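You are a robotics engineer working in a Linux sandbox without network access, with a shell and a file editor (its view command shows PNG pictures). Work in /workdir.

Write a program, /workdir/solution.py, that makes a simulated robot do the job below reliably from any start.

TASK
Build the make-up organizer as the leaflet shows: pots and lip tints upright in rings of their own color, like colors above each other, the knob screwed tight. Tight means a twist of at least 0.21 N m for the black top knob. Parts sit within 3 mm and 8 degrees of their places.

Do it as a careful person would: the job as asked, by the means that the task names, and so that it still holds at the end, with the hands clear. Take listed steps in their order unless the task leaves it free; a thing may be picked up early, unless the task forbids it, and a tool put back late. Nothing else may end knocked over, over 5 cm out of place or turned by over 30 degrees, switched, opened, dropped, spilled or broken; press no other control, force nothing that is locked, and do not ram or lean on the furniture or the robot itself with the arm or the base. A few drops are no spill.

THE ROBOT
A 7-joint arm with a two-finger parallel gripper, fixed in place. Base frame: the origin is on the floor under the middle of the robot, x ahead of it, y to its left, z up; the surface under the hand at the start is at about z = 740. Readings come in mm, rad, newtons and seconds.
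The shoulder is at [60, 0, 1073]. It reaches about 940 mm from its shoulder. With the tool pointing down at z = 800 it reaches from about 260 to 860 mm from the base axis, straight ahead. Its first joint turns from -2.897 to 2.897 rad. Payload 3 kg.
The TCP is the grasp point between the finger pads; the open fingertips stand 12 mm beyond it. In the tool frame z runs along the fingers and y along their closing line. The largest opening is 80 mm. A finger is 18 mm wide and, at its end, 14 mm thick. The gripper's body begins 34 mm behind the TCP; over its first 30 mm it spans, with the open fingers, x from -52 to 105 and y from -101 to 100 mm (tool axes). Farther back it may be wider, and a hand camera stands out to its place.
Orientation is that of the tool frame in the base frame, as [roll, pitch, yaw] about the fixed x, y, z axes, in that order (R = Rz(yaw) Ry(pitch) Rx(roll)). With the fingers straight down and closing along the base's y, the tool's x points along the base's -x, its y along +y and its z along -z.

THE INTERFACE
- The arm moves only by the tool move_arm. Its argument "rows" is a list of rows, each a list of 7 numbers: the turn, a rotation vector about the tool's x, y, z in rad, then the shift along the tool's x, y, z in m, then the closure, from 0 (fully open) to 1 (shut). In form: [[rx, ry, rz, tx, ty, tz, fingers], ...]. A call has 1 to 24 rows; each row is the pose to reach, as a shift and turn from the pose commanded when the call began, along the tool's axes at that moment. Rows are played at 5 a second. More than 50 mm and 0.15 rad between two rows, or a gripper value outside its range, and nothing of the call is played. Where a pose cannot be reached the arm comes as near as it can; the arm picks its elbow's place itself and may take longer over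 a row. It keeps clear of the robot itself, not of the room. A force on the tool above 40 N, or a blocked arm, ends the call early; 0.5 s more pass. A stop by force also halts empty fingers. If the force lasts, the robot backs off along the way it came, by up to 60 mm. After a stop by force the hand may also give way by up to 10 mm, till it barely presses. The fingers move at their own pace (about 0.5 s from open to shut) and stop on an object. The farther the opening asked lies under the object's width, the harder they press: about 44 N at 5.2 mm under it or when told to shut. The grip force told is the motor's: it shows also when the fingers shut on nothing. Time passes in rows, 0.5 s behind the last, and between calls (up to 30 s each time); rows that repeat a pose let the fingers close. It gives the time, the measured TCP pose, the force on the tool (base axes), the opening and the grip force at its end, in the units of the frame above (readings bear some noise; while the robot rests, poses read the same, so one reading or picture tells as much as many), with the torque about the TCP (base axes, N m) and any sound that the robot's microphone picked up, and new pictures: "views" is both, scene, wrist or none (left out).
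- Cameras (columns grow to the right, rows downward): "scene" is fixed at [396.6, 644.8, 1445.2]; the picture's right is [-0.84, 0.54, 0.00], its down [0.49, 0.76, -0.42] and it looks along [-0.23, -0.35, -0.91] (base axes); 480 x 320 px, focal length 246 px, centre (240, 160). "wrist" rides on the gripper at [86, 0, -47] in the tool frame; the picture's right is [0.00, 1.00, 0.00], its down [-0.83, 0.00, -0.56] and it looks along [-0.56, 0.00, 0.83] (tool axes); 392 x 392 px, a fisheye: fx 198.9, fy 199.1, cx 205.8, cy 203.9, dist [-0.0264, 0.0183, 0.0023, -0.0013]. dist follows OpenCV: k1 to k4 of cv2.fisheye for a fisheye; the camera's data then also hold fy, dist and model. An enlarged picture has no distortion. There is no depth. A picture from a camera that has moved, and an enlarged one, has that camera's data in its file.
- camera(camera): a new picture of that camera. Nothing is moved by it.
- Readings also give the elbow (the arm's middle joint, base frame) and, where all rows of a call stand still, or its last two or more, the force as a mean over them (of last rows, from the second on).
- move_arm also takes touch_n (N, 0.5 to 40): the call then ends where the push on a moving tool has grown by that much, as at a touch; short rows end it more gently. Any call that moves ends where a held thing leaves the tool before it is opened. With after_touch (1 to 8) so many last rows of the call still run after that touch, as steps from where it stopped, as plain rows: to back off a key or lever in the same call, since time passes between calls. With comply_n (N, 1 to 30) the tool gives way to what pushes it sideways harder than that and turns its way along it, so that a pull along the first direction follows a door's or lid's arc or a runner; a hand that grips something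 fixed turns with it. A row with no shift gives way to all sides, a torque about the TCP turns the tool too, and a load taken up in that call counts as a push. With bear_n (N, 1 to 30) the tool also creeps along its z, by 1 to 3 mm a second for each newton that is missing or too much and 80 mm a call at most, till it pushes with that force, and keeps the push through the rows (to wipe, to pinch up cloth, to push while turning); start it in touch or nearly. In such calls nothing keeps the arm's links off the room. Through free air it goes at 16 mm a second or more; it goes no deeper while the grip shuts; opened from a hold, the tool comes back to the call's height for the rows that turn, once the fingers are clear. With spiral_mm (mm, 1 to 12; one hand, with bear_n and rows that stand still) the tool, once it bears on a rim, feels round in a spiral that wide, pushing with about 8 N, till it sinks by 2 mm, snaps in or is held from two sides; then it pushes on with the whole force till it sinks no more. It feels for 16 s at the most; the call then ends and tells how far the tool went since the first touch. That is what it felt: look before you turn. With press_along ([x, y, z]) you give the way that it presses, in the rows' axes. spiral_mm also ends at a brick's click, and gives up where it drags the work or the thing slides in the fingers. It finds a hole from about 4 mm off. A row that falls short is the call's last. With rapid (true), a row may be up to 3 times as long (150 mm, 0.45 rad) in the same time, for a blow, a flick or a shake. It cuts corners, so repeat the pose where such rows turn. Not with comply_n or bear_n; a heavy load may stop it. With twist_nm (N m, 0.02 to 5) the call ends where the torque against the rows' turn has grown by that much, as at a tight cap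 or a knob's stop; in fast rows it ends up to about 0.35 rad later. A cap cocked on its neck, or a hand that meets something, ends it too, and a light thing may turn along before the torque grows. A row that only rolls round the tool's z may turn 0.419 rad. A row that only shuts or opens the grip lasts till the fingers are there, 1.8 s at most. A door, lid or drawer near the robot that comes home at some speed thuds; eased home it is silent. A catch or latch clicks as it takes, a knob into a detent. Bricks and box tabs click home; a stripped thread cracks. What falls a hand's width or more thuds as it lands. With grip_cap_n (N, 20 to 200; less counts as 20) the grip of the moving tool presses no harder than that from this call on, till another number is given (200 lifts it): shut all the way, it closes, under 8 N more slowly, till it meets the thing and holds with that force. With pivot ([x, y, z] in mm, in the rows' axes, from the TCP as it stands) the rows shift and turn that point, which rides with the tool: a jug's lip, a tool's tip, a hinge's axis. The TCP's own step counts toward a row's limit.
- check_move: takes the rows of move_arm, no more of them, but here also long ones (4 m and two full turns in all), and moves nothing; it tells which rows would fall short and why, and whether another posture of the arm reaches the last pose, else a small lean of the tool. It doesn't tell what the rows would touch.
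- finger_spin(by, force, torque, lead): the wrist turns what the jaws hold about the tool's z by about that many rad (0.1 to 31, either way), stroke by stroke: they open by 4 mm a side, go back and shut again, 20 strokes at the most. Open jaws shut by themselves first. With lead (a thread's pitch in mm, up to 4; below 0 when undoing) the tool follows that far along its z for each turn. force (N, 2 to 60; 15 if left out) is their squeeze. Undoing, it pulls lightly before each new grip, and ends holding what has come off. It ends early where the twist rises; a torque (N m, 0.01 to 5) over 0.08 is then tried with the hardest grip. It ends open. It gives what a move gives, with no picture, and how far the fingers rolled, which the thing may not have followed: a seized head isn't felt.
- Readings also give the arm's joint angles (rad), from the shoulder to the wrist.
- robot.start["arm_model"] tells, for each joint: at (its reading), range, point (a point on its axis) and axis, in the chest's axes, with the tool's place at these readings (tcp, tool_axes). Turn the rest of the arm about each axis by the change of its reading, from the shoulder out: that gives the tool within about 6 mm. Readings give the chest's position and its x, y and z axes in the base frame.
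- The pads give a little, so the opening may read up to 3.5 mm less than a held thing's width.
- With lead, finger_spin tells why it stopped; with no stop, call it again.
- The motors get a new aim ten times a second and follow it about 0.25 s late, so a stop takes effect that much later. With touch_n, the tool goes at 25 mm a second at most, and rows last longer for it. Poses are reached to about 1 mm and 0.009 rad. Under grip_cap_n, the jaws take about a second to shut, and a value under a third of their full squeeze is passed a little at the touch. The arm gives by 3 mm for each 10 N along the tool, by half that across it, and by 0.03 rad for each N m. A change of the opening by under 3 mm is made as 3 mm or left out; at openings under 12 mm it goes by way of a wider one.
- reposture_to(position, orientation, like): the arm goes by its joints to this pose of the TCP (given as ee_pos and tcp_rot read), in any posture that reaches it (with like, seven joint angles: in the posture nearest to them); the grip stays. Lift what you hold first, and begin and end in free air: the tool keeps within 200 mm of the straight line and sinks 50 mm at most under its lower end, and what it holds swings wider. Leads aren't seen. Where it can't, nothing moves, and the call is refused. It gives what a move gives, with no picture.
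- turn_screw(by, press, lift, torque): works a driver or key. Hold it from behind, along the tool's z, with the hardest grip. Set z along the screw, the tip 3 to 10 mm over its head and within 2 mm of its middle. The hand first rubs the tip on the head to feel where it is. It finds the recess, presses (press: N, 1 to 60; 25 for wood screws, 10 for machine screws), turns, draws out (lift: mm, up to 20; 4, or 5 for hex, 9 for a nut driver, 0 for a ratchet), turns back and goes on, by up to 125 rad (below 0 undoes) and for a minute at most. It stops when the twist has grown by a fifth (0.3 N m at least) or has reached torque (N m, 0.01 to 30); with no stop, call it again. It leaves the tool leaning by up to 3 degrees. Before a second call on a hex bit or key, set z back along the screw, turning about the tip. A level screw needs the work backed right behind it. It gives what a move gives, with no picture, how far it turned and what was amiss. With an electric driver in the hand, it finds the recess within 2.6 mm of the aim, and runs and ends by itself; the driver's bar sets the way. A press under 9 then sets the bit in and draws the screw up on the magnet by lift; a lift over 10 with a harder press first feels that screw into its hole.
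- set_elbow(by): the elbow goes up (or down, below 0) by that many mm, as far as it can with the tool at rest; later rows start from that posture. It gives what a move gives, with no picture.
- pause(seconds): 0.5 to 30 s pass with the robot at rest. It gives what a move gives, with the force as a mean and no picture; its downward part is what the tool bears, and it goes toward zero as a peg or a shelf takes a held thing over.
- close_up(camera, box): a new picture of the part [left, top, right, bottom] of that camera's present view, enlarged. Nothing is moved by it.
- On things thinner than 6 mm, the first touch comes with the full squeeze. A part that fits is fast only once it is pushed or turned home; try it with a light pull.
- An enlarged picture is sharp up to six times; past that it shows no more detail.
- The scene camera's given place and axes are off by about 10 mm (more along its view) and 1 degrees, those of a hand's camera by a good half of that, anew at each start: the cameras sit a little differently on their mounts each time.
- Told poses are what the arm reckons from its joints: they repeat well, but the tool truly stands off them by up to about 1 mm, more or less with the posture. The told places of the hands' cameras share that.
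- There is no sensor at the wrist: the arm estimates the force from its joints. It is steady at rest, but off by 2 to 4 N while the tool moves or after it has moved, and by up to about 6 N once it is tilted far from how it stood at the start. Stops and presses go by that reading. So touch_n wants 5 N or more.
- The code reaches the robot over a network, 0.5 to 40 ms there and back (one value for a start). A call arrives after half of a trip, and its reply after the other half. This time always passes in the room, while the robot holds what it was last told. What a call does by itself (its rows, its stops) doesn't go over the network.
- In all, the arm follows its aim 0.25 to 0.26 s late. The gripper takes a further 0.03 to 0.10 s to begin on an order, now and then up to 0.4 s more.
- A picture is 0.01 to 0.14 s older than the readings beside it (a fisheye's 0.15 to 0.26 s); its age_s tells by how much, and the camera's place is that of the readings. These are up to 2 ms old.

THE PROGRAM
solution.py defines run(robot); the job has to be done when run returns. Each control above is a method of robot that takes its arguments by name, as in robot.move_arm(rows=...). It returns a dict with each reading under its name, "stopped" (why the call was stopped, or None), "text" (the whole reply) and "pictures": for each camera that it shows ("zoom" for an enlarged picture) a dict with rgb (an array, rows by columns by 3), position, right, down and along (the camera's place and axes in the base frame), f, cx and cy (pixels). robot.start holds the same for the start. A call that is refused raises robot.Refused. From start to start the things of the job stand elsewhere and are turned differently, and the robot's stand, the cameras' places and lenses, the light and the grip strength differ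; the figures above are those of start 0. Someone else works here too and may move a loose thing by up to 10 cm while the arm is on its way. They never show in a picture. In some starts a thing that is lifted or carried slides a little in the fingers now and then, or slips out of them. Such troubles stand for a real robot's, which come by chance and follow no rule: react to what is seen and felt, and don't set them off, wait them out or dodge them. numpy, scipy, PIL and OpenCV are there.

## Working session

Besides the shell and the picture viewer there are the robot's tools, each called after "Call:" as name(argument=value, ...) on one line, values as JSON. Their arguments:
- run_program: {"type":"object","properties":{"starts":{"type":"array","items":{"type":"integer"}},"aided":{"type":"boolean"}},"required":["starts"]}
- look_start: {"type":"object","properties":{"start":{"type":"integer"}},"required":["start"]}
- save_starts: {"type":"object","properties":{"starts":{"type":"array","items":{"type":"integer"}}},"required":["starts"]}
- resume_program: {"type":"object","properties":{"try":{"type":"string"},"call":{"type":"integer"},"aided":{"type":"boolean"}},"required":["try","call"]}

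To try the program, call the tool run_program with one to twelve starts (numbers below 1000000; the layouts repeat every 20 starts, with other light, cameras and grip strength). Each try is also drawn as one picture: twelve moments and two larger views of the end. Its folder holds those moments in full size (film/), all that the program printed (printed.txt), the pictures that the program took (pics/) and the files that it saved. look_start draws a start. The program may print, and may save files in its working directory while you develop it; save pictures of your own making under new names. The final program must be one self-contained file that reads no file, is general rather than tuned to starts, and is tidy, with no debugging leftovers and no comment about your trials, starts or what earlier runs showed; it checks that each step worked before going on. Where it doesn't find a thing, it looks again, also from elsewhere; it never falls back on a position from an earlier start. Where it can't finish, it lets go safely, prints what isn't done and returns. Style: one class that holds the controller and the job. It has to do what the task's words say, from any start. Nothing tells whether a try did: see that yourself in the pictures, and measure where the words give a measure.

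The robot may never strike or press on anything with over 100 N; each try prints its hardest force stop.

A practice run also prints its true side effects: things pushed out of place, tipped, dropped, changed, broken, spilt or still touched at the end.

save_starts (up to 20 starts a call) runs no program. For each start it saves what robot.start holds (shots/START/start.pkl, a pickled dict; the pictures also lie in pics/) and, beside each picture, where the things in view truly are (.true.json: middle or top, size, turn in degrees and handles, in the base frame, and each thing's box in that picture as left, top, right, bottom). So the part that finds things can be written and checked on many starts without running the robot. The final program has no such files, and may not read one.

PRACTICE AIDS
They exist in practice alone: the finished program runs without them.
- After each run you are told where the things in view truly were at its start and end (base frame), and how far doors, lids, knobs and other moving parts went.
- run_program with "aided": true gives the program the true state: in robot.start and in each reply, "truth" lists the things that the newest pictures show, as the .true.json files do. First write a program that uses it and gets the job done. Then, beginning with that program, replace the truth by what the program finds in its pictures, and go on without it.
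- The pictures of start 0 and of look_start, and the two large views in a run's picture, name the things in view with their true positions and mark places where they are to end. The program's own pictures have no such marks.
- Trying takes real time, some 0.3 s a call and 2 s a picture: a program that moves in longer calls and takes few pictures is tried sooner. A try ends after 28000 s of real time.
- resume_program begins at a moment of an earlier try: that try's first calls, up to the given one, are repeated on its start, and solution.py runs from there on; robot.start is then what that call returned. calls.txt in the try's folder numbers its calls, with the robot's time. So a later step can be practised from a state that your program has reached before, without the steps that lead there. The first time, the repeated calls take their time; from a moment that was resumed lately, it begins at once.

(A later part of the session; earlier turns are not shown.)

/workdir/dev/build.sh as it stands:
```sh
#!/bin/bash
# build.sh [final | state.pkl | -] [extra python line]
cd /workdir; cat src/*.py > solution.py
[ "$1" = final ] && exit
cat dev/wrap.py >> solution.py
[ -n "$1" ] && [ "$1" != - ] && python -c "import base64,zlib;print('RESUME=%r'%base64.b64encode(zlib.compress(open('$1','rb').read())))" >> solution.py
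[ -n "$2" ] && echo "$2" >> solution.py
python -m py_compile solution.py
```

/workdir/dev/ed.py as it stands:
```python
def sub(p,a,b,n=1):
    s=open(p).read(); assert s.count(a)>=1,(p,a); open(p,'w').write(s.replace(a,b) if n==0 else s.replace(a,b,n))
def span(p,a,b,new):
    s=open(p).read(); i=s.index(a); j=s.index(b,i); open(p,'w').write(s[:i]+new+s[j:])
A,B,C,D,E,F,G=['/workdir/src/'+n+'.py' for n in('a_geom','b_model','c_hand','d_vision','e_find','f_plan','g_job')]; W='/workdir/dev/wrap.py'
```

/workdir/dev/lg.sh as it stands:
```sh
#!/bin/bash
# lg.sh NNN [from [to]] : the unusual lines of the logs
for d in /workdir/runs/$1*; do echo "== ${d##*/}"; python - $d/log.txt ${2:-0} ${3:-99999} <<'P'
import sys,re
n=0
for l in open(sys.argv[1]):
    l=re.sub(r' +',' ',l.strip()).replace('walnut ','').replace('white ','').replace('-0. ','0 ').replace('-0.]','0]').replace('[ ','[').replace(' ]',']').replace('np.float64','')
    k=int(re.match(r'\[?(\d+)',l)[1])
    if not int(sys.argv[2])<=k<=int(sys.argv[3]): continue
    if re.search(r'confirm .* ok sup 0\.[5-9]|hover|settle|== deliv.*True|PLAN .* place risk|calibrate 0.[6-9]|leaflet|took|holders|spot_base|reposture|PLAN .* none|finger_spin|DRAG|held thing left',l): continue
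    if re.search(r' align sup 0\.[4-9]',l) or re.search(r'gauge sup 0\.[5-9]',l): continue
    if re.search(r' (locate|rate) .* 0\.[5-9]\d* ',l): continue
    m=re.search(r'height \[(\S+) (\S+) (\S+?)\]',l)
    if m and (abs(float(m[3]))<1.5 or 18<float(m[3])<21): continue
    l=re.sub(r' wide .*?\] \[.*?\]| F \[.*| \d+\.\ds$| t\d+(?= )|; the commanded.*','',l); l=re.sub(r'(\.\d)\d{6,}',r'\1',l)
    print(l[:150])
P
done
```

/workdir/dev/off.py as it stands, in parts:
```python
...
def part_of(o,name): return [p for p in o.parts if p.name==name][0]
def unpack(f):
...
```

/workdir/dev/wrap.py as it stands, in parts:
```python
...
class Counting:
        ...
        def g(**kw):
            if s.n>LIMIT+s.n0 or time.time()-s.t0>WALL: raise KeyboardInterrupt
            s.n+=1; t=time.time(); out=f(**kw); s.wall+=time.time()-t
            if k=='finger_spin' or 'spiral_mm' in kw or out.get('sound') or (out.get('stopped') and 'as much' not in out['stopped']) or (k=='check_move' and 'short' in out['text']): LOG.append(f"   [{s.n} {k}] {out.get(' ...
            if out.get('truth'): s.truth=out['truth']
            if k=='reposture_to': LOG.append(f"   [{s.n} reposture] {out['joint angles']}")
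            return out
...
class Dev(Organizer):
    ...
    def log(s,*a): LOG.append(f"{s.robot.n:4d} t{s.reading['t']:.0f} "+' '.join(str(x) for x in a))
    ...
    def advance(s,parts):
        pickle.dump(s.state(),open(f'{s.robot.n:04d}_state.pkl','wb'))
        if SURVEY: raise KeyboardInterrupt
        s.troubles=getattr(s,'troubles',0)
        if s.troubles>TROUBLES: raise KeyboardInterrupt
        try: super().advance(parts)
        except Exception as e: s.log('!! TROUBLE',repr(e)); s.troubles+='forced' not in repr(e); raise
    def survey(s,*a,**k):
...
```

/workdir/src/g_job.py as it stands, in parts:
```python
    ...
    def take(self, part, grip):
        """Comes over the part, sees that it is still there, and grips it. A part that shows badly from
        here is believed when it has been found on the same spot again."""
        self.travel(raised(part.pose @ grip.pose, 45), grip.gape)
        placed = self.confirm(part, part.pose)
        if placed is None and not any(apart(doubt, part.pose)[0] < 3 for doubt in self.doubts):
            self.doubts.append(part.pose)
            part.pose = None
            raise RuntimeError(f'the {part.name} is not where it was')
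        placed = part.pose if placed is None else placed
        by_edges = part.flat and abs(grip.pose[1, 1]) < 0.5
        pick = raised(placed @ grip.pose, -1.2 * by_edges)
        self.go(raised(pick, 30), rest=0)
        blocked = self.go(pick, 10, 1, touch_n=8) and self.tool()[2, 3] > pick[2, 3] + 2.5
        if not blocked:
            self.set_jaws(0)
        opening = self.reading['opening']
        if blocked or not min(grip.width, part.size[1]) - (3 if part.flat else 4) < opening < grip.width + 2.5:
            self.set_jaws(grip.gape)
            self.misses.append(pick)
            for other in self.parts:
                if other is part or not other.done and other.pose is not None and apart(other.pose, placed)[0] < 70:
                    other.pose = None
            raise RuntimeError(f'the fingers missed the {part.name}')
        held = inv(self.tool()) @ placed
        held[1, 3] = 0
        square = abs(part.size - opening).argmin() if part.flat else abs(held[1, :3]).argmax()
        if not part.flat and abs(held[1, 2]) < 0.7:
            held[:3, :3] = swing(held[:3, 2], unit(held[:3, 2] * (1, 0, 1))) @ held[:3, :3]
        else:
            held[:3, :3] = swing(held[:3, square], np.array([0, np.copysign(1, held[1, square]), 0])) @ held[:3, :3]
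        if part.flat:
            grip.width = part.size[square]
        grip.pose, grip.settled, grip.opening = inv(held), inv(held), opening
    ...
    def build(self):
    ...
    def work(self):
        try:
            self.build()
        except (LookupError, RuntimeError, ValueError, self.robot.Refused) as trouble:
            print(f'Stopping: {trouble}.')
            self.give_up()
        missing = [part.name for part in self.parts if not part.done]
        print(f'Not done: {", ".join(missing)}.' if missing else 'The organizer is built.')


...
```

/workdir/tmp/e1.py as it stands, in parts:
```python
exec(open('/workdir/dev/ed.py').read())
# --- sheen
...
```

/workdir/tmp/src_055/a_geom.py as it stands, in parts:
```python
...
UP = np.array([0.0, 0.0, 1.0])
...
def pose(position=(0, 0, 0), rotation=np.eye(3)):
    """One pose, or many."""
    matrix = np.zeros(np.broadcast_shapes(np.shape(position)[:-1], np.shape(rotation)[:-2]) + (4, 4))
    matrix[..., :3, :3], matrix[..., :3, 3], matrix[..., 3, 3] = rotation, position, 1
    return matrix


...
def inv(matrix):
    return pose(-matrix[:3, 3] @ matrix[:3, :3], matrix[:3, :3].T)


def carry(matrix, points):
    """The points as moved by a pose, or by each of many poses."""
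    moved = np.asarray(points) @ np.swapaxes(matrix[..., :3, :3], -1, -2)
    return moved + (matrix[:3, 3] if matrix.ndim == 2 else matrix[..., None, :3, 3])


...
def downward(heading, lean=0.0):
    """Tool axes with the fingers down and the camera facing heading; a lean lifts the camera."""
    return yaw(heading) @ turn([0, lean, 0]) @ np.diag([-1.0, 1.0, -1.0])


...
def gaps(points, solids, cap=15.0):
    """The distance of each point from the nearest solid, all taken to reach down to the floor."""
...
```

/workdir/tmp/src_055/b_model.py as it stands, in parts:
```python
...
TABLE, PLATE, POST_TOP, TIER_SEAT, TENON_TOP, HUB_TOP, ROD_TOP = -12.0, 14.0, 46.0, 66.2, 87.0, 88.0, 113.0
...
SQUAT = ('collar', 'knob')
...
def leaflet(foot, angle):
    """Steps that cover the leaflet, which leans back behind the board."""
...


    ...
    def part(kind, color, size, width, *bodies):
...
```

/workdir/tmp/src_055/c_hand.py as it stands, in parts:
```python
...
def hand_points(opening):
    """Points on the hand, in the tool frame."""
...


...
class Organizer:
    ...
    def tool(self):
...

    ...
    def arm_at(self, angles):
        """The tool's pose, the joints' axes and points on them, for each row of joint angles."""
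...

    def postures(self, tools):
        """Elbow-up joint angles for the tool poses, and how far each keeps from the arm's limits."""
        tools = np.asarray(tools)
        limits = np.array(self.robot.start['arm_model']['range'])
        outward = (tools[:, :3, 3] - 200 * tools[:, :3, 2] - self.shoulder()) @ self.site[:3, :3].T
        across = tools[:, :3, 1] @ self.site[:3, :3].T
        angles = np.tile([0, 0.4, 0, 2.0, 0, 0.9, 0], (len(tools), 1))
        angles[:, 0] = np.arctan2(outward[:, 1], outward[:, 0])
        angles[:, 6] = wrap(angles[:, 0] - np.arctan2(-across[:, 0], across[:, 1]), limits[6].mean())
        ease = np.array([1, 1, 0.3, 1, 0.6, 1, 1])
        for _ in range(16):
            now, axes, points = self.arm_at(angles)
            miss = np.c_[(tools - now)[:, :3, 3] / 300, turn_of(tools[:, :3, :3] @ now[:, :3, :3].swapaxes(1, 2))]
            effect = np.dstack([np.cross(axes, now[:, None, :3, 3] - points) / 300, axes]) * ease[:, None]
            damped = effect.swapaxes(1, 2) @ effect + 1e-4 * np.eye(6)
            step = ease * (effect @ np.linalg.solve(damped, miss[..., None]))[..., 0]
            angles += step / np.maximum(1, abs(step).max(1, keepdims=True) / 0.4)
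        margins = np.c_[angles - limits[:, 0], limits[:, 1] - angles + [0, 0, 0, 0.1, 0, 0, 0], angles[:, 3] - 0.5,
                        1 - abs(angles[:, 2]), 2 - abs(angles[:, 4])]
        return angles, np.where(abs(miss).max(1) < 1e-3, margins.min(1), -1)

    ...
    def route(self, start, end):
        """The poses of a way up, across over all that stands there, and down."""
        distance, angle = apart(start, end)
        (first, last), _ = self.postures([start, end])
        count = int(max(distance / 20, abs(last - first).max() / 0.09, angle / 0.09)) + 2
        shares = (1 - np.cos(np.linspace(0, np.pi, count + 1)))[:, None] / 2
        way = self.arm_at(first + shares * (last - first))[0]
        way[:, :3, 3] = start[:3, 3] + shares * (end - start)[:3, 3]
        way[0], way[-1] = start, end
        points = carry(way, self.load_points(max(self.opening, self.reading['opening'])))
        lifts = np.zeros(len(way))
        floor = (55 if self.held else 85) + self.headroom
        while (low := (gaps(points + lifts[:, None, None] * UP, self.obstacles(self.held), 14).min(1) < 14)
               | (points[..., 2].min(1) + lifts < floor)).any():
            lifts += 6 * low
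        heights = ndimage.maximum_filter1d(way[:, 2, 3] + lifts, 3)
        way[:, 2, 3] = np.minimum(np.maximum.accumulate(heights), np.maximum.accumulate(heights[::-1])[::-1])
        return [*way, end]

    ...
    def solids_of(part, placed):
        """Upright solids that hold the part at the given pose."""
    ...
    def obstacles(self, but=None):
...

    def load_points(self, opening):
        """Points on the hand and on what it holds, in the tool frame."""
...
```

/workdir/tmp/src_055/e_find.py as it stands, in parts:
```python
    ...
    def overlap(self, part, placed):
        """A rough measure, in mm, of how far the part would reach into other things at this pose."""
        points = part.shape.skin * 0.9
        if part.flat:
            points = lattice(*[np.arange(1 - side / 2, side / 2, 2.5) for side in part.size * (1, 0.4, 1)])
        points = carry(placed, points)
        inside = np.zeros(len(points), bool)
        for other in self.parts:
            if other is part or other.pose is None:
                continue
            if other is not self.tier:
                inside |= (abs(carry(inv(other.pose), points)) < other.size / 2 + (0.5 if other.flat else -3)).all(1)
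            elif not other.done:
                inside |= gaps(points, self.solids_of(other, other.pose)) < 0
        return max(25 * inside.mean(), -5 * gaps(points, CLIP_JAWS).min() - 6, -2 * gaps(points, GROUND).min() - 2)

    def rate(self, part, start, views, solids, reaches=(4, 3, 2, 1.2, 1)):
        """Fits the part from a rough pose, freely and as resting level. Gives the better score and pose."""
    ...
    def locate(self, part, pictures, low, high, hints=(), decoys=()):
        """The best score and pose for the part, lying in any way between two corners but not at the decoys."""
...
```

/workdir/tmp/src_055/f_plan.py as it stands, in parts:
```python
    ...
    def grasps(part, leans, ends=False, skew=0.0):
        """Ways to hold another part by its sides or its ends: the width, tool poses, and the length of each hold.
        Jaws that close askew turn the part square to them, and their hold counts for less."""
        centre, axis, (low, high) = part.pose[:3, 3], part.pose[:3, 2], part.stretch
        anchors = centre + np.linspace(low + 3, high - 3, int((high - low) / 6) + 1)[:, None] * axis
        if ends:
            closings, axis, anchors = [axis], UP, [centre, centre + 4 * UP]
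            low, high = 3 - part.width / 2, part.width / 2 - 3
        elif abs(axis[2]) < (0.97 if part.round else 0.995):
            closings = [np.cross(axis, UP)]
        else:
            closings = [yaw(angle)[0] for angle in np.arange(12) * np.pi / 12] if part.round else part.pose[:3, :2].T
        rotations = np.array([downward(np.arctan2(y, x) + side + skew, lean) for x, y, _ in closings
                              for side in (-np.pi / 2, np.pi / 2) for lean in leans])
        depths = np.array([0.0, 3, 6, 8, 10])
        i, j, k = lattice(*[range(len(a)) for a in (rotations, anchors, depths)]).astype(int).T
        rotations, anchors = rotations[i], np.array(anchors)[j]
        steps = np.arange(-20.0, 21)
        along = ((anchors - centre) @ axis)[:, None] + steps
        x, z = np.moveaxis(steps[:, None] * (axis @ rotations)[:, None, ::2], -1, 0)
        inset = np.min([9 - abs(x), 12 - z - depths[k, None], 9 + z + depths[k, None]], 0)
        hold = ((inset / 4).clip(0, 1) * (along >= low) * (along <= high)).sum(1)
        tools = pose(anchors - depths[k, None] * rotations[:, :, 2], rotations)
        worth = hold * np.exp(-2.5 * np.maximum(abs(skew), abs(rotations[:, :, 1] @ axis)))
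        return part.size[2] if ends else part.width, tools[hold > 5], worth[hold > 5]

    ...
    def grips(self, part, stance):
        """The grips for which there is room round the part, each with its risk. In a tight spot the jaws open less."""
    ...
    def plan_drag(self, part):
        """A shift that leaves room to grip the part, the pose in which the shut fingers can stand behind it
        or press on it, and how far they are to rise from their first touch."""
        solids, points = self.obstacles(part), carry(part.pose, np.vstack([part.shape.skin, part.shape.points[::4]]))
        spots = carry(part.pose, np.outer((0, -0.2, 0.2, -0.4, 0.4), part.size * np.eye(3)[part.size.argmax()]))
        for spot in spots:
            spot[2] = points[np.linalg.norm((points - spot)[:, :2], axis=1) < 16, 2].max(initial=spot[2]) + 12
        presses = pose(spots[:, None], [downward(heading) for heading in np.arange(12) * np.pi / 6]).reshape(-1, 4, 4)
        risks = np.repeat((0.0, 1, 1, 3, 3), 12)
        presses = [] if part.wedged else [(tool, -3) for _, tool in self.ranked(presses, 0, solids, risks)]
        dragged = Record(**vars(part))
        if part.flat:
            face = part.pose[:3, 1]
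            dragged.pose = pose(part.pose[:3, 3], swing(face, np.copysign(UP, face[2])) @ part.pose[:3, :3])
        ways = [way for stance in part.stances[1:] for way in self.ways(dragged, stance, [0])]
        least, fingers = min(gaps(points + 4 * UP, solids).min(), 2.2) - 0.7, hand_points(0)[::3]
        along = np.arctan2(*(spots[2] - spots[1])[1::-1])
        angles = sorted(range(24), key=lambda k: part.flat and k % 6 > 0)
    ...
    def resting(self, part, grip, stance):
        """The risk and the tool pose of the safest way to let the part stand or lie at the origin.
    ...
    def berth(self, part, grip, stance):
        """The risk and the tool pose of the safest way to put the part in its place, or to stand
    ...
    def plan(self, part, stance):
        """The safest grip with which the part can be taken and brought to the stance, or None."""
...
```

```bash
cd /workdir && python - <<'E'
exec(open('/workdir/dev/ed.py').read())
sub(C,'''    def postures(self, tools):
        """Elbow-up joint angles for the tool poses, and how far each keeps from the arm's limits."""
''','''    def wrist_room(self, angles, shifts=0):
        """How far the wrist and the forearm's end keep from all things, for each row of joint angles."""
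        _, axes, points = self.arm_at(angles)
        middles = (points[:, 5] + shifts)[:, None] + np.linspace(-35, 110, 5)[:, None] * axes[:, 5, None]
        return gaps(middles, self.obstacles(), 100).min(1) - 52

    def postures(self, tools):
        """Elbow-up joint angles for the tool poses, and the margin of each to the arm's limits and to things."""
''')
sub(C,"1 - abs(angles[:, 2]), 2 - abs(angles[:, 4])]","1 - abs(angles[:, 2]), 2 - abs(angles[:, 4]), self.wrist_room(angles) / 80]")
span(C,"        way = self.arm_at(first + shares * (last - first))[0]\n","            lifts += 6 * low\n",
'''        angles = first + shares * (last - first)
        way = self.arm_at(angles)[0]
        shifts = start[:3, 3] + shares * (end - start)[:3, 3] - way[:, :3, 3]
        way[:, :3, 3] += shifts
        way[0], way[-1] = start, end
        points = carry(way, self.load_points(max(self.opening, self.reading['opening'])))
        lifts = np.zeros(len(way))
        floor = (55 if self.held else 85) + self.headroom
        while (low := (gaps(points + lifts[:, None, None] * UP, self.obstacles(self.held), 14).min(1) < 14)
               | (self.wrist_room(angles, shifts + lifts[:, None] * UP) < 14)
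               | (points[..., 2].min(1) + lifts < floor)).any():
''')
sub(E,'''            elif not other.done:
                inside |= gaps(points, self.solids_of(other, other.pose)) < 0
''','''            elif not other.done:
                inside |= gaps(points, self.solids_of(other, other.pose)) < 0
            elif part.kind in SQUAT:
                inside |= (gaps(points, self.solids_of(other, other.pose)) < -1.5) & (points[:, 2] > TIER_SEAT)
''')
sub(G,'''        here is believed when it has been found on the same spot again."""
''','''        here is believed when it has been found on the same spot again. A grip counts as a miss until it holds."""
        self.misses.append(part.pose @ grip.pose)
''')
sub(G,"            self.misses.append(pick)\n","")
sub(G,"        held = inv(self.tool()) @ placed\n","        self.misses.pop()\n        held = inv(self.tool()) @ placed\n")
E
cat > tmp/x3.py <<'E'
exec(open('/workdir/dev/off.py').read())
for f in('0461','0550','0587','0622'):
    o,P,d=unpack(f'runs/062_start1035/{f}_locate.pkl'); part=part_of(o,'brass collar'); r=o.locate(part,P,*d['box']); print(f,round(r[0],2),r[1] is not None and r[1][:3,3],d['box'])
o,P,d=unpack('runs/062_start1035/0769_state.pkl'); part=part_of(o,'brass collar'); o.reachable=lambda *a:True
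for st in part.stances[1:]:
    t=time.time(); g=o.plan(part,st)
    if g: T=part.pose@g.pose; print(st,round(g.risk,1),g.gape,T[:3,3],T[:3,1],T[:3,2],o.wrist_room(o.postures([T])[0]),round(time.time()-t))
t=time.time(); s,T,r=o.plan_drag(part); print(s,T is not None and (T[:3,3],T[:3,1]),r,round(time.time()-t))
E
python tmp/x3.py
```

```text
0461 0.25 [20.2  -5.08 95.62] (array([-108.74, -153.79,   -6.  ]), array([163.26, 118.21, 150.  ]))
0550 0.34 [17.99 57.88 25.04] (array([-107.13, -104.  ,   -6.  ]), array([164.87, 168.  , 150.  ]))
0587 0.32 [47.18 49.14 54.55] (array([-104.4 , -105.01,   -6.  ]), array([167.6 , 166.99, 150.  ]))
0622 0.33 [38.73 50.39 51.46] (array([-104.57, -105.01,   -6.  ]), array([167.43, 166.99, 150.  ]))
[-20.    -0.42   0.  ] (array([190.68, -42.72,  21.55]), array([0., 1., 0.])) -3 0
```

```bash
cd /workdir && python - <<'E'
exec(open('/workdir/dev/ed.py').read())
sub(F,"""            closings, axis, anchors = [axis], UP, [centre, centre + 4 * UP]
            low, high = 3 - part.width / 2, part.width / 2 - 3
""","""            anchors = centre + np.array([(0, 0), (4, 0), (0, -5), (0, 5)]) @ [UP, np.cross(axis, UP)]
            closings, axis, low, high = [axis], UP, 3 - part.width / 2, part.width / 2 - 3
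""")
sub(F,"rotations[i], np.array(anchors)[j]","rotations[i], anchors[j]")
E
sed -i 's/^for f in(.0461.*/for f in():/' tmp/x3.py; python tmp/x3.py; dev/build.sh runs/062_start1035/0756_state.pkl 2>/dev/null; ls runs/062_start1035/*state.pkl | tail -12 | tr '\n' ' '
```

```text
[-20.    -0.42   0.  ] (array([190.68, -42.72,  21.55]), array([0., 1., 0.])) -3 0
runs/062_start1035/0409_state.pkl runs/062_start1035/0428_state.pkl runs/062_start1035/0452_state.pkl runs/062_start1035/0498_state.pkl runs/062_start1035/0524_state.pkl runs/062_start1035/0536_state.pkl runs/062_start1035/0572_state.pkl runs/062_start1035/0609_state.pkl runs/062_start1035/0769_state.pkl runs/062_start1035/0787_state.pkl runs/062_start1035/0801_state.pkl runs/062_start1035/0815_state.pkl 
```

```bash
cd /workdir && dev/build.sh final; cat > tmp/x4.py <<'E'
exec(open('/workdir/dev/off.py').read())
o,P,d=unpack('runs/062_start1035/0769_state.pkl'); part=part_of(o,'brass collar'); o.reachable=lambda *a:True
print(o.leaflet[0][0]-o.leaflet[0][3],part.pose[:3,3])
w,T,h=o.grasps(part,[0.125,0.25,0.375],True,0)
k=T[:,0,0]>0; T,h=T[k],h[k]
pts=carry(T,hand_points(26)); g=gaps(pts,o.obstacles(),8); q,m=o.postures(T); wr=o.wrist_room(q)
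for i in np.argsort(-g.min(1))[:12]: print(round(np.arcsin(T[i,2,0]),2),T[i,:3,3],round(h[i],1),round(g[i].min(),1),pts[i,g[i].argmin()],round(m[i],2),round(wr[i]))
G=list(o.grips(part,'lie')); print(len(G))
for g in G[:8]: print(round(g.risk,1),g.pose[:3,3],o.resting(part,g,'lie')[0],o.berth(part,g,'lie')[0])
E
python tmp/x4.py
```

```text
208.91820272663028 [199.48 -42.54  -1.42]
0.38 [190.82 -42.72   7.88] 8.5 -4.0 [266.38 -26.64  92.05] 0.12 9
0.38 [191.55 -42.7    6.02] 10.7 -5.1 [264.64 -26.68  78.85] 0.1 8
0.38 [192.28 -42.69   4.16] 12.8 -7.0 [265.37 -26.66  76.99] 0.08 7
0.38 [196.55 -42.6   10.02] 6.7 -7.5 [270.88 -26.55  88.52] 0.17 14
0.38 [195.82 -42.62   7.88] 8.5 -7.8 [270.75 -55.56  86.38] 0.14 11
0.38 [196.55 -42.6    6.02] 10.7 -8.5 [271.48 -55.54  84.52] 0.13 10
0.38 [197.28 -42.58   4.16] 12.8 -9.2 [272.21 -55.53  82.66] 0.11 9
0.38 [197.28 -42.58   8.16] 8.8 -9.2 [272.21 -55.53  86.66] 0.16 12
0.38 [193.38 -42.67   1.37] 15.9 -9.8 [266.47 -26.64  74.2 ] 0.06 5
0.38 [198.38 -42.56   5.37] 12.0 -10.3 [273.31 -55.5   83.87] 0.13 11
0.38 [198.38 -42.56   1.37] 15.9 -10.5 [273.94 -26.48  85.54] 0.09 8
0.38 [199.48 -42.54   2.58] 15.2 -11.4 [274.41 -55.48  81.08] 0.11 9
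0
```

```bash
cd /workdir && python - <<'E'
exec(open('/workdir/dev/ed.py').read())
sub(F,"""            anchors = centre + np.array([(0, 0), (4, 0), (0, -5), (0, 5)]) @ [UP, np.cross(axis, UP)]
            closings, axis, low, high = [axis], UP, 3 - part.width / 2, part.width / 2 - 3
""","""            closings, axis, anchors = [axis], UP, np.array([centre, centre + 4 * UP])
            low, high = 3 - part.width / 2, part.width / 2 - 3
""")
span(F,"        presses = pose(spots[:, None], [downward(heading)","        presses = [] if part.wedged",
"""        rotations = [downward(k * np.pi / 6, lean) for lean in (0, -0.13, 0.13) for k in range(12)]
        presses = pose(spots[:, None], rotations).reshape(-1, 4, 4)
        risks = np.repeat((0, 2, 2, 6, 6), len(rotations)) + 8 * abs(presses[:, 2, 0])
""")
sub(G,"""        try:
            self.build()
        except (LookupError, RuntimeError, ValueError, self.robot.Refused) as trouble:
""","""        \"\"\"Does the job; whatever ends it early, the hand is emptied and lifted clear.\"\"\"
        try:
            self.build()
        except Exception as trouble:
""")
sub(W,"        except Exception as e: s.log('!! TROUBLE',repr(e));","        except Exception as e: s.log('!! TROUBLE',repr(e),'' if type(e) in(RuntimeError,LookupError) else traceback.format_exc()[-600:]);")
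E
python tmp/x3.py; dev/build.sh runs/062_start1035/0452_state.pkl "TROUBLES=5; WALL=16000; LIMIT=520"
```

```text
[-20.    -0.42   0.  ] (array([195.08, -42.63,  21.55]), array([0., 1., 0.])) -3 0
```

Call:
resume_program(try="062_start1035", call=452, aided=true)

```text
start 1035: the program ran to its end; ended at 1550 s after 348 calls; force stops 1, the hardest at 40 N; side effects: none; picture: runs/063_start1035/film.png
truly, at the start (base frame, mm): long side rail middle [262.0, 686.0, 767.0], turned 45.0 degrees; white divider middle [152.0, 576.0, 775.0], turned 45.0 degrees; long side rail middle [286.0, 661.0, 767.0], turned 45.0 degrees; white divider middle [177.0, 552.0, 775.0], turned 45.0 degrees; long side rail middle [311.0, 636.0, 767.0], turned 45.0 degrees; white divider middle [202.0, 527.0, 775.0], turned 45.0 degrees; long side rail middle [336.0, 612.0, 767.0], turned 45.0 degrees; white divider middle [226.0, 502.0, 775.0], turned 45.0 degrees; red blush pot middle [606.0, 230.0, 756.0], turned -156.0 degrees; pink blush pot middle [424.0, 272.0, 768.0], turned 130.0 degrees; orange blush pot middle [500.0, 238.0, 768.0], turned 95.0 degrees; purple blush pot middle [501.0, 334.0, 768.0], turned -45.0 degrees; round upper tier middle [616.0, 392.0, 763.0], turned -33.0 degrees; brass collar middle [535.0, 494.0, 759.0], turned 135.0 degrees; red lip tint middle [250.0, 485.0, 787.0], turned -64.0 degrees; pink lip tint middle [378.0, 243.0, 775.0], turned 132.0 degrees
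truly, at the end (base frame, mm): long side rail middle [335.0, 405.0, 781.0], turned 135.0 degrees; white divider middle [363.0, 493.0, 789.0], turned -45.0 degrees; long side rail middle [449.0, 405.0, 781.0], turned 45.0 degrees; white divider middle [423.0, 494.0, 789.0], turned -135.0 degrees; long side rail middle [450.0, 520.0, 781.0], turned -45.0 degrees; white divider middle [423.0, 433.0, 789.0], turned 135.0 degrees; long side rail middle [335.0, 521.0, 781.0], turned 45.0 degrees; white divider middle [362.0, 432.0, 789.0], turned 45.0 degrees; pink blush pot middle [451.0, 464.0, 782.0], turned 145.0 degrees; orange blush pot middle [392.0, 522.0, 782.0], turned 144.0 degrees; purple blush pot middle [333.0, 463.0, 782.0], turned -45.0 degrees; round upper tier middle [392.0, 463.0, 829.0], turned -45.0 degrees; brass collar middle [392.0, 463.0, 847.0], turned -84.0 degrees; red lip tint middle [392.0, 418.0, 857.0], turned 1.0 degrees; pink lip tint middle [437.0, 463.0, 857.0], turned 176.0 degrees; orange lip tint middle [392.0, 508.0, 857.0], turned -151.0 degrees
The organizer is built.
calls 800 sim 1550s wall 983s in calls 928s; missed 0 slid 0 fail 0
```

```bash
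cd /workdir && dev/build.sh final; d=$(ls -d runs/* | tail -1); echo $d; grep -E "PLAN|DRAG|plan_drag|TROUBLE|delivered|SLID|FAIL|locate|^   \[" $d/log.txt | grep -vE " none |reposture|finger_spin" | sed 's/  */ /g' | cut -c1-150 | head -40
```

```text
runs/063_start1035
 536 t917 locate brass collar 0.48 [199.4 -43.5 -0.9] ax[ 0.02 -1. -0. ] yaw1.2 10.4s
 548 t946 locate brass collar 0.68 [199.8 -42.7 -1.3] ax[ 0.02 -1. -0. ] yaw1.1 TRUE[-0.1 -1.3 -0.5] tilt 90/90 1.2s
 551 t953 plan_drag [196.5 -42.8 21.7] ax[ 0.13 0. -0.99] yaw180.0 [-14.41 13.87 0. ] -3 0.4s
 583 t1016 locate brass collar 0.68 [188. -24.6 -2.2] ax[-0.04 1. 0.01] yaw-178.0 TRUE[-1.9 -1.6 -0.9] tilt 90/90 1.3s
 583 t1016 DRAG brass collar True [188. -24.6 -2.2] ax[-0.04 1. 0.01] yaw-178.0
 584 t1016 plan_drag [196.8 -24.3 20.8] ax[ 0.13 0. -0.99] yaw180.0 [-19.13 -5.84 0. ] -3 0.3s
 615 t1076 locate brass collar 0.65 [172.2 -31.5 -2. ] ax[-0.03 1. 0.02] yaw-178.5 TRUE[-1. -1.5 -0.9] tilt 90/89 1.4s
 615 t1076 DRAG brass collar True [172.2 -31.5 -2. ] ax[-0.03 1. 0.02] yaw-178.5
 616 t1076 PLAN brass collar lie risk 8.2 w14.0 at [-0. -0. 8.] lean 0.12 head 2 0.7s
 639 t1116 locate brass collar 0.69 [ -2.5 -223.6 10.5] ax[-1. 0. -0.] yaw-90.2 TRUE[-1.8 0.1 0.7] tilt 90/90 1.1s
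 639 t1116 == delivered brass collar lie False [ -2.5 -223.6 10.5] ax[ 1. -0. 0.] yaw-90.2
 640 t1116 PLAN brass collar stand risk 8.0 w22 at [-3.9 0. 9. ] lean -0.25 head -0 0.9s
 663 t1156 locate brass collar 0.66 [ -0.4 -227.2 7. ] ax[ 0. -0. 1.] yaw20.9 TRUE[ 0.9 -1.6 -0.5] tilt 180/0 1.2s
 663 t1156 == delivered brass collar stand False [ -0.4 -227.2 7. ] ax[ 0. -0. 1.] yaw20.9
 665 t1156 PLAN brass collar place risk 8.7 w22 at [ 0. 0. 10.] lean -0.00 head 135 1.8s
 680 t1185 == delivered brass collar place True 
 681 t1185 PLAN black knob place risk 7.3 w30 at [-0.2 -0. 6.3] lean 0.07 head -180 1.0s
 715 t1400 == delivered black knob place True 
 718 t1407 PLAN red tint place risk 5.5 w19 at [-0. -0. 9.3] lean -0.00 head -60 2.3s
 734 t1437 == delivered red tint place True 
 735 t1437 PLAN purple tint place risk 5.5 w19 at [-1.4 -0. 19.9] lean 0.07 head 30 2.3s
 750 t1462 == delivered purple tint place True 
 753 t1462 PLAN pink tint place risk 5.9 w19 at [0. 0. 9.3] lean 0.00 head -90 5.5s
 768 t1493 == delivered pink tint place True 
 771 t1493 PLAN orange tint place risk 5.8 w19 at [-0. -0. 11.3] lean 0.00 head -180 4.7s
 790 t1535 == delivered orange tint place True 
```

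```bash
cd /workdir; grep -E "^   \[" runs/063_start1035/log.txt | grep -v reposture | cut -c1-220; grep -E "^   \[" runs/062_start1049/log.txt | grep -v reposture | cut -c1-220; rm -rf tmp/src_063 && cp -r src tmp/src_063
dev/lg.sh 062_start1024 | cut -c1-160 | head -24; dev/build.sh - "TROUBLES=9; WALL=20000; LIMIT=1400"
```

```text
   [698 finger_spin] None | None | ([391.3, 462.8, 875.1], '0]]; stops so far: 1, the hardest at 40 N; fingers rolled: 19.722; strokes: 7')
   [699 finger_spin] None | None | ([391.5, 462.8, 873.0], '0]]; stops so far: 1, the hardest at 40 N; fingers rolled: 15.708; strokes: 6')
   [700 finger_spin] the twist at the wrist rose to the torque asked for | None | ([392.1, 462.9, 872.6], '0]]; stops so far: 1, the hardest at 40 N; fingers rolled: 2.356; strokes: 3; stopped: the twist at the wrist ros
   [701 finger_spin] the twist at the wrist rose to the torque asked for | None | ([392.4, 463.1, 872.4], '0]]; stops so far: 1, the hardest at 40 N; fingers rolled: 0.0; strokes: 2; stopped: the twist at the wrist rose 
   [399 finger_spin] None | None | ([427.7, 427.8, 876.2], '0]]; fingers rolled: 19.199; strokes: 7')
   [400 finger_spin] None | None | ([427.9, 426.8, 873.9], '0]]; fingers rolled: 15.708; strokes: 6')
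   [401 finger_spin] the twist at the wrist rose to the torque asked for | None | ([427.5, 427.6, 873.1], '0]]; fingers rolled: 3.648; strokes: 4; stopped: the twist at the wrist rose to the torque asked for')
   [402 finger_spin] the force on the tool passed its limit at 49 N (the readings are from after the stop); the commanded pose is now the measured one | None | ([426.6, 427.4, 873.0], ' far: 1, the hardest at 49 N; stopp
   [403 finger_spin] the twist at the wrist rose to the torque asked for | None | ([426.9, 428.7, 872.9], '0]]; stops so far: 1, the hardest at 49 N; fingers rolled: 0.017; strokes: 2; stopped: the twist at the wrist ros
== 062_start1024
39 feel_height True 750.4 751.8
281 confirm red pot FAIL sup 0.01 match -0.82 d [0.5 1.1 0] 0
281 !! TROUBLE RuntimeError('the red pot is not where it was')
293 track_base [(0.61), (0.56)] [-0.3 0. 0] ax[0 0. 1.] yaw0.1 -> [0. 0. 0.] ax[0. 0. 1.] yaw0.0
424 height [0. -0.1 3.1]
425 height [0 -0.1 3.1]
[426 move_arm] stopped in row 2: it sank and bears again, or is held from two sides
426 height [1.4 -0.2 3.2]
427 insert MISSED
431 gauge SLID sup 0.20 d [-0.1 -0.2 3.7] [0. -2. 0] TRUE[0.1 -0.3 0.3] tilt 0/0
451 gauge SLID sup 0.09 d [-0.9 0.2 6.4] [0 13. 0.] TRUE[-0.4 0.5 38.3] tilt 0/1
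477 track_base [(0.66), (0.66)] [-0.3 -0.7 77.2] ax[0. 0 1.] yaw-0.1 -> [0. 0. 0.] ax[0. 0. 1.] yaw0.0
488 gauge sup 0.28 d [-0.3 0 0] [-2. 0 0] TRUE[-1.1 0.3 1.] tilt 0/0
505 gauge sup 0.29 d [-0.3 -0.2 0.2] [2. -2. 0.]
521 gauge sup 0.27 d [0. 0 -0.1] [-4. -2. 0.] TRUE[-0.8 0.9 0.2] tilt 0/0
539 gauge SLID sup 0.38 d [-0.1 0.5 16.9] [-1. 63. 0.] TRUE[44.7 0.3 22.8] tilt 0/4
539 !! TROUBLE TypeError('slice indices must be integers or None or have an __index__ method')
```

Call:
run_program(starts=[1024,1023,1006,1044,1119,1002], aided=true)

```text
start 1024: the program ran to its end; ended at 1158 s after 541 calls; force stops 0; side effects: none; picture: runs/064_start1024/film.png
truly, at the start (base frame, mm): long side rail middle [720.0, 150.0, 767.0], turned 0.0 degrees; white divider middle [565.0, 150.0, 775.0], turned 0.0 degrees; long side rail middle [720.0, 115.0, 767.0], turned 0.0 degrees; white divider middle [565.0, 115.0, 775.0], turned 0.0 degrees; long side rail middle [720.0, 80.0, 767.0], turned 0.0 degrees; white divider middle [565.0, 80.0, 775.0], turned 0.0 degrees; long side rail middle [720.0, 45.0, 767.0], turned 0.0 degrees; white divider middle [565.0, 45.0, 775.0], turned 0.0 degrees; red blush pot middle [679.0, -408.0, 756.0], turned 32.0 degrees; pink blush pot middle [480.0, -260.0, 756.0], turned -91.0 degrees; orange blush pot middle [522.0, -414.0, 756.0], turned -11.0 degrees; purple blush pot middle [615.0, -245.0, 768.0], turned -90.0 degrees; round upper tier middle [737.0, -290.0, 763.0], turned 0.0 degrees; red lip tint middle [530.0, -229.0, 787.0], turned 56.0 degrees; pink lip tint middle [526.0, -290.0, 787.0], turned 123.0 degrees; orange lip tint middle [479.0, -57.0, 775.0], turned 14.0 degrees
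truly, at the end (base frame, mm): long side rail middle [574.0, -100.0, 781.0], turned -90.0 degrees; white divider middle [699.0, -100.0, 789.0], turned 1.0 degrees; long side rail middle [654.0, -181.0, 781.0], turned -180.0 degrees; white divider middle [655.0, -57.0, 789.0], turned -90.0 degrees; long side rail middle [654.0, -18.0, 781.0], turned 180.0 degrees; white divider middle [655.0, -143.0, 789.0], turned 90.0 degrees; long side rail middle [736.0, -100.0, 781.0], turned -90.0 degrees; white divider middle [611.0, -100.0, 789.0], turned 0.0 degrees; red blush pot middle [613.0, -141.0, 782.0], turned 136.0 degrees; pink blush pot middle [697.0, -142.0, 782.0], turned 28.0 degrees; orange blush pot middle [697.0, -58.0, 782.0], turned -11.0 degrees; purple blush pot middle [613.0, -58.0, 782.0], turned 180.0 degrees; round upper tier middle [655.0, -99.0, 829.0], turned -88.0 degrees; brass collar middle [655.0, -100.0, 847.0], turned -6.0 degrees; red lip tint middle [625.0, -133.0, 857.0], turned 11.0 degrees; pink lip tint middle [688.0, -130.0, 857.0], turned 93.0 degrees
Trying again: the tier slipped out of the fingers.
The organizer is built.
calls 541 sim 1158s wall 1605s in calls 1251s; missed 0 slid 0 fail 0

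start 1023: the program ran to its end; ended at 1893 s after 926 calls; force stops 1, the hardest at 150 N; side effects: none; picture: runs/064_start1023/film.png
truly, at the start (base frame, mm): long side rail middle [262.0, 544.0, 767.0], turned 45.0 degrees; white divider middle [152.0, 435.0, 775.0], turned 45.0 degrees; long side rail middle [286.0, 520.0, 767.0], turned 45.0 degrees; white divider middle [177.0, 410.0, 775.0], turned 45.0 degrees; long side rail middle [311.0, 495.0, 767.0], turned 45.0 degrees; white divider middle [202.0, 385.0, 775.0], turned 45.0 degrees; long side rail middle [336.0, 470.0, 767.0], turned 45.0 degrees; white divider middle [226.0, 361.0, 775.0], turned 45.0 degrees; red blush pot middle [434.0, 1.0, 760.0], turned -37.0 degrees; pink blush pot middle [448.0, 126.0, 768.0], turned -62.0 degrees; orange blush pot middle [594.0, 66.0, 756.0], turned -155.0 degrees; purple blush pot middle [467.0, 191.0, 768.0], turned -45.0 degrees; round upper tier middle [608.0, 231.0, 763.0], turned -59.0 degrees; brass collar middle [509.0, 451.0, 750.0], turned -47.0 degrees; red lip tint middle [134.0, 325.0, 775.0], turned -18.0 degrees; pink lip tint middle [310.0, 135.0, 749.0], turned -53.0 degrees
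truly, at the end (base frame, mm): long side rail middle [336.0, 263.0, 781.0], turned 135.0 degrees; white divider middle [362.0, 353.0, 789.0], turned 135.0 degrees; long side rail middle [450.0, 264.0, 781.0], turned 45.0 degrees; white divider middle [363.0, 291.0, 789.0], turned -135.0 degrees; long side rail middle [336.0, 379.0, 781.0], turned -135.0 degrees; white divider middle [424.0, 352.0, 789.0], turned 45.0 degrees; long side rail middle [451.0, 379.0, 781.0], turned 135.0 degrees; white divider middle [423.0, 291.0, 789.0], turned -46.0 degrees; red blush pot middle [393.0, 262.0, 782.0], turned 140.0 degrees; pink blush pot middle [452.0, 322.0, 782.0], turned -47.0 degrees; orange blush pot middle [393.0, 382.0, 782.0], turned -130.0 degrees; purple blush pot middle [334.0, 322.0, 782.0], turned 150.0 degrees; round upper tier middle [393.0, 322.0, 829.0], turned -46.0 degrees; brass collar middle [393.0, 321.0, 847.0], turned -144.0 degrees; red lip tint middle [393.0, 277.0, 857.0], turned -19.0 degrees; pink lip tint middle [437.0, 322.0, 857.0], turned 171.0 degrees
Trying again: the orange pot slipped out of the fingers.
Trying again: the pink tint slipped out of the fingers.
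The organizer is built.
calls 926 sim 1893s wall 2345s in calls 1905s; missed 2 slid 3 fail 0

start 1006: the program ran to its end; ended at 1102 s after 514 calls; force stops 0; side effects: none; picture: runs/064_start1006/film.png
truly, at the start (base frame, mm): long side rail middle [226.0, 651.0, 767.0], turned 45.0 degrees; white divider middle [117.0, 541.0, 775.0], turned 45.0 degrees; long side rail middle [251.0, 626.0, 767.0], turned 45.0 degrees; white divider middle [141.0, 516.0, 775.0], turned 45.0 degrees; long side rail middle [276.0, 601.0, 767.0], turned 45.0 degrees; white divider middle [166.0, 491.0, 775.0], turned 45.0 degrees; long side rail middle [300.0, 576.0, 767.0], turned 45.0 degrees; white divider middle [191.0, 467.0, 775.0], turned 45.0 degrees; red blush pot middle [512.0, 174.0, 762.0], turned -153.0 degrees; pink blush pot middle [376.0, 242.0, 768.0], turned -45.0 degrees; orange blush pot middle [428.0, 116.0, 762.0], turned 80.0 degrees; purple blush pot middle [442.0, 286.0, 768.0], turned 46.0 degrees; round upper tier middle [549.0, 352.0, 763.0], turned 45.0 degrees; brass collar middle [408.0, 583.0, 759.0], turned 66.0 degrees; red lip tint middle [244.0, 350.0, 787.0], turned -45.0 degrees; pink lip tint middle [286.0, 243.0, 775.0], turned -165.0 degrees
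truly, at the end (base frame, mm): long side rail middle [300.0, 370.0, 781.0], turned -45.0 degrees; white divider middle [327.0, 457.0, 789.0], turned -45.0 degrees; long side rail middle [414.0, 370.0, 781.0], turned 45.0 degrees; white divider middle [326.0, 398.0, 789.0], turned -135.0 degrees; long side rail middle [414.0, 485.0, 781.0], turned -45.0 degrees; white divider middle [387.0, 397.0, 789.0], turned -45.0 degrees; long side rail middle [299.0, 485.0, 781.0], turned 45.0 degrees; white divider middle [387.0, 458.0, 789.0], turned 45.0 degrees; red blush pot middle [357.0, 367.0, 782.0], turned -19.0 degrees; pink blush pot middle [416.0, 428.0, 782.0], turned -75.0 degrees; orange blush pot middle [356.0, 487.0, 782.0], turned 117.0 degrees; purple blush pot middle [298.0, 428.0, 782.0], turned -80.0 degrees; round upper tier middle [356.0, 427.0, 829.0], turned -45.0 degrees; brass collar middle [356.0, 427.0, 847.0], turned 51.0 degrees; red lip tint middle [355.0, 383.0, 857.0], turned -15.0 degrees; pink lip tint middle [401.0, 427.0, 857.0], turned -168.0 degrees
The organizer is built.
calls 514 sim 1102s wall 1589s in calls 1212s; missed 0 slid 3 fail 0

start 1044: the program ran to its end; ended at 1227 s after 540 calls; force stops 0; side effects: none; picture: runs/064_start1044/film.png
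truly, at the start (base frame, mm): long side rail middle [720.0, 150.0, 767.0], turned 0.0 degrees; white divider middle [565.0, 150.0, 775.0], turned 0.0 degrees; long side rail middle [720.0, 115.0, 767.0], turned 0.0 degrees; white divider middle [565.0, 115.0, 775.0], turned 0.0 degrees; long side rail middle [720.0, 80.0, 767.0], turned 0.0 degrees; white divider middle [565.0, 80.0, 775.0], turned 0.0 degrees; long side rail middle [720.0, 45.0, 767.0], turned 0.0 degrees; white divider middle [565.0, 45.0, 775.0], turned 0.0 degrees; red blush pot middle [679.0, -408.0, 756.0], turned 32.0 degrees; pink blush pot middle [480.0, -260.0, 756.0], turned -91.0 degrees; orange blush pot middle [522.0, -414.0, 756.0], turned -11.0 degrees; purple blush pot middle [615.0, -245.0, 768.0], turned -90.0 degrees; round upper tier middle [737.0, -290.0, 763.0], turned 0.0 degrees; brass collar middle [808.0, -78.0, 759.0], turned -4.0 degrees; red lip tint middle [530.0, -229.0, 787.0], turned 56.0 degrees; pink lip tint middle [526.0, -290.0, 787.0], turned 123.0 degrees
truly, at the end (base frame, mm): long side rail middle [574.0, -101.0, 781.0], turned -90.0 degrees; white divider middle [699.0, -100.0, 789.0], turned 0.0 degrees; long side rail middle [655.0, -19.0, 781.0], turned 180.0 degrees; white divider middle [655.0, -56.0, 789.0], turned -90.0 degrees; long side rail middle [736.0, -101.0, 781.0], turned -90.0 degrees; white divider middle [655.0, -143.0, 789.0], turned 90.0 degrees; long side rail middle [654.0, -181.0, 781.0], turned -180.0 degrees; white divider middle [612.0, -100.0, 789.0], turned 0.0 degrees; red blush pot middle [613.0, -143.0, 782.0], turned 32.0 degrees; pink blush pot middle [697.0, -142.0, 782.0], turned 28.0 degrees; orange blush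 pot middle [696.0, -57.0, 782.0], turned -177.0 degrees; purple blush pot middle [613.0, -59.0, 782.0], turned -180.0 degrees; round upper tier middle [655.0, -101.0, 829.0], turned -90.0 degrees; brass collar middle [655.0, -99.0, 847.0], turned -7.0 degrees; red lip tint middle [624.0, -133.0, 857.0], turned 56.0 degrees; pink lip tint middle [688.0, -133.0, 857.0], turned 125.0 degrees
The organizer is built.
calls 540 sim 1227s wall 1755s in calls 1307s; missed 1 slid 0 fail 0

start 1119: the program ran to its end; ended at 1019 s after 489 calls; force stops 0; side effects: none; picture: runs/064_start1119/film.png
truly, at the start (base frame, mm): long side rail middle [262.0, 686.0, 767.0], turned 45.0 degrees; white divider middle [152.0, 576.0, 775.0], turned 45.0 degrees; long side rail middle [286.0, 661.0, 767.0], turned 45.0 degrees; white divider middle [177.0, 552.0, 775.0], turned 45.0 degrees; long side rail middle [311.0, 636.0, 767.0], turned 45.0 degrees; white divider middle [202.0, 527.0, 775.0], turned 45.0 degrees; long side rail middle [336.0, 612.0, 767.0], turned 45.0 degrees; white divider middle [226.0, 502.0, 775.0], turned 45.0 degrees; red blush pot middle [529.0, 174.0, 756.0], turned -109.0 degrees; pink blush pot middle [358.0, 246.0, 756.0], turned 21.0 degrees; orange blush pot middle [452.0, 197.0, 768.0], turned -15.0 degrees; purple blush pot middle [467.0, 332.0, 768.0], turned -45.0 degrees; round upper tier middle [585.0, 387.0, 763.0], turned 45.0 degrees; brass collar middle [466.0, 559.0, 759.0], turned 146.0 degrees; red lip tint middle [402.0, 296.0, 787.0], turned -177.0 degrees; pink lip tint middle [296.0, 282.0, 749.0], turned 133.0 degrees
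truly, at the end (base frame, mm): long side rail middle [450.0, 405.0, 781.0], turned 45.0 degrees; white divider middle [363.0, 493.0, 789.0], turned -45.0 degrees; long side rail middle [335.0, 406.0, 781.0], turned -45.0 degrees; white divider middle [362.0, 433.0, 789.0], turned -135.0 degrees; long side rail middle [451.0, 520.0, 781.0], turned -45.0 degrees; white divider middle [423.0, 433.0, 789.0], turned -45.0 degrees; long side rail middle [336.0, 521.0, 781.0], turned 45.0 degrees; white divider middle [424.0, 494.0, 789.0], turned 45.0 degrees; red blush pot middle [393.0, 404.0, 782.0], turned -64.0 degrees; pink blush pot middle [452.0, 463.0, 782.0], turned -10.0 degrees; orange blush pot middle [393.0, 523.0, 782.0], turned 0.0 degrees; purple blush pot middle [333.0, 464.0, 782.0], turned -105.0 degrees; round upper tier middle [393.0, 464.0, 829.0], turned -45.0 degrees; brass collar middle [392.0, 463.0, 847.0], turned 129.0 degrees; red lip tint middle [393.0, 419.0, 857.0], turned 103.0 degrees; pink lip tint middle [438.0, 464.0, 857.0], turned 25.0 degrees
The organizer is built.
calls 489 sim 1019s wall 1476s in calls 1156s; missed 0 slid 0 fail 0

start 1002: the program ran to its end; ended at 1117 s after 511 calls; force stops 0; side effects: none; picture: runs/064_start1002/film.png
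truly, at the start (base frame, mm): long side rail middle [261.0, 686.0, 767.0], turned 45.0 degrees; white divider middle [152.0, 576.0, 775.0], turned 45.0 degrees; long side rail middle [286.0, 661.0, 767.0], turned 45.0 degrees; white divider middle [177.0, 552.0, 775.0], turned 45.0 degrees; long side rail middle [311.0, 636.0, 767.0], turned 45.0 degrees; white divider middle [201.0, 527.0, 775.0], turned 45.0 degrees; long side rail middle [336.0, 612.0, 767.0], turned 45.0 degrees; white divider middle [226.0, 502.0, 775.0], turned 45.0 degrees; red blush pot middle [523.0, 276.0, 768.0], turned -45.0 degrees; pink blush pot middle [338.0, 259.0, 756.0], turned -29.0 degrees; orange blush pot middle [471.0, 170.0, 768.0], turned -133.0 degrees; purple blush pot middle [479.0, 320.0, 768.0], turned 161.0 degrees; round upper tier middle [600.0, 397.0, 763.0], turned 28.0 degrees; brass collar middle [423.0, 609.0, 759.0], turned -119.0 degrees; red lip tint middle [237.0, 370.0, 775.0], turned -28.0 degrees; pink lip tint middle [384.0, 220.0, 775.0], turned 44.0 degrees
truly, at the end (base frame, mm): long side rail middle [336.0, 405.0, 781.0], turned 135.0 degrees; white divider middle [363.0, 493.0, 789.0], turned 135.0 degrees; long side rail middle [449.0, 406.0, 781.0], turned 45.0 degrees; white divider middle [423.0, 494.0, 789.0], turned -135.0 degrees; long side rail middle [450.0, 520.0, 781.0], turned -45.0 degrees; white divider middle [423.0, 433.0, 789.0], turned 135.0 degrees; long side rail middle [336.0, 521.0, 781.0], turned 45.0 degrees; white divider middle [362.0, 432.0, 789.0], turned 45.0 degrees; pink blush pot middle [452.0, 464.0, 782.0], turned 136.0 degrees; orange blush pot middle [392.0, 523.0, 782.0], turned -88.0 degrees; purple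 blush pot middle [333.0, 464.0, 782.0], turned 11.0 degrees; round upper tier middle [392.0, 464.0, 829.0], turned -45.0 degrees; brass collar middle [392.0, 464.0, 847.0], turned -114.0 degrees; red lip tint middle [393.0, 418.0, 857.0], turned -138.0 degrees; pink lip tint middle [438.0, 465.0, 857.0], turned 43.0 degrees; orange lip tint middle [393.0, 508.0, 857.0], turned -35.0 degrees
The organizer is built.
calls 511 sim 1117s wall 1591s in calls 1237s; missed 0 slid 1 fail 0
```

```bash
cd /workdir && dev/build.sh final; ls -d runs/* | tail -1
```

```text
runs/064_start1119
```

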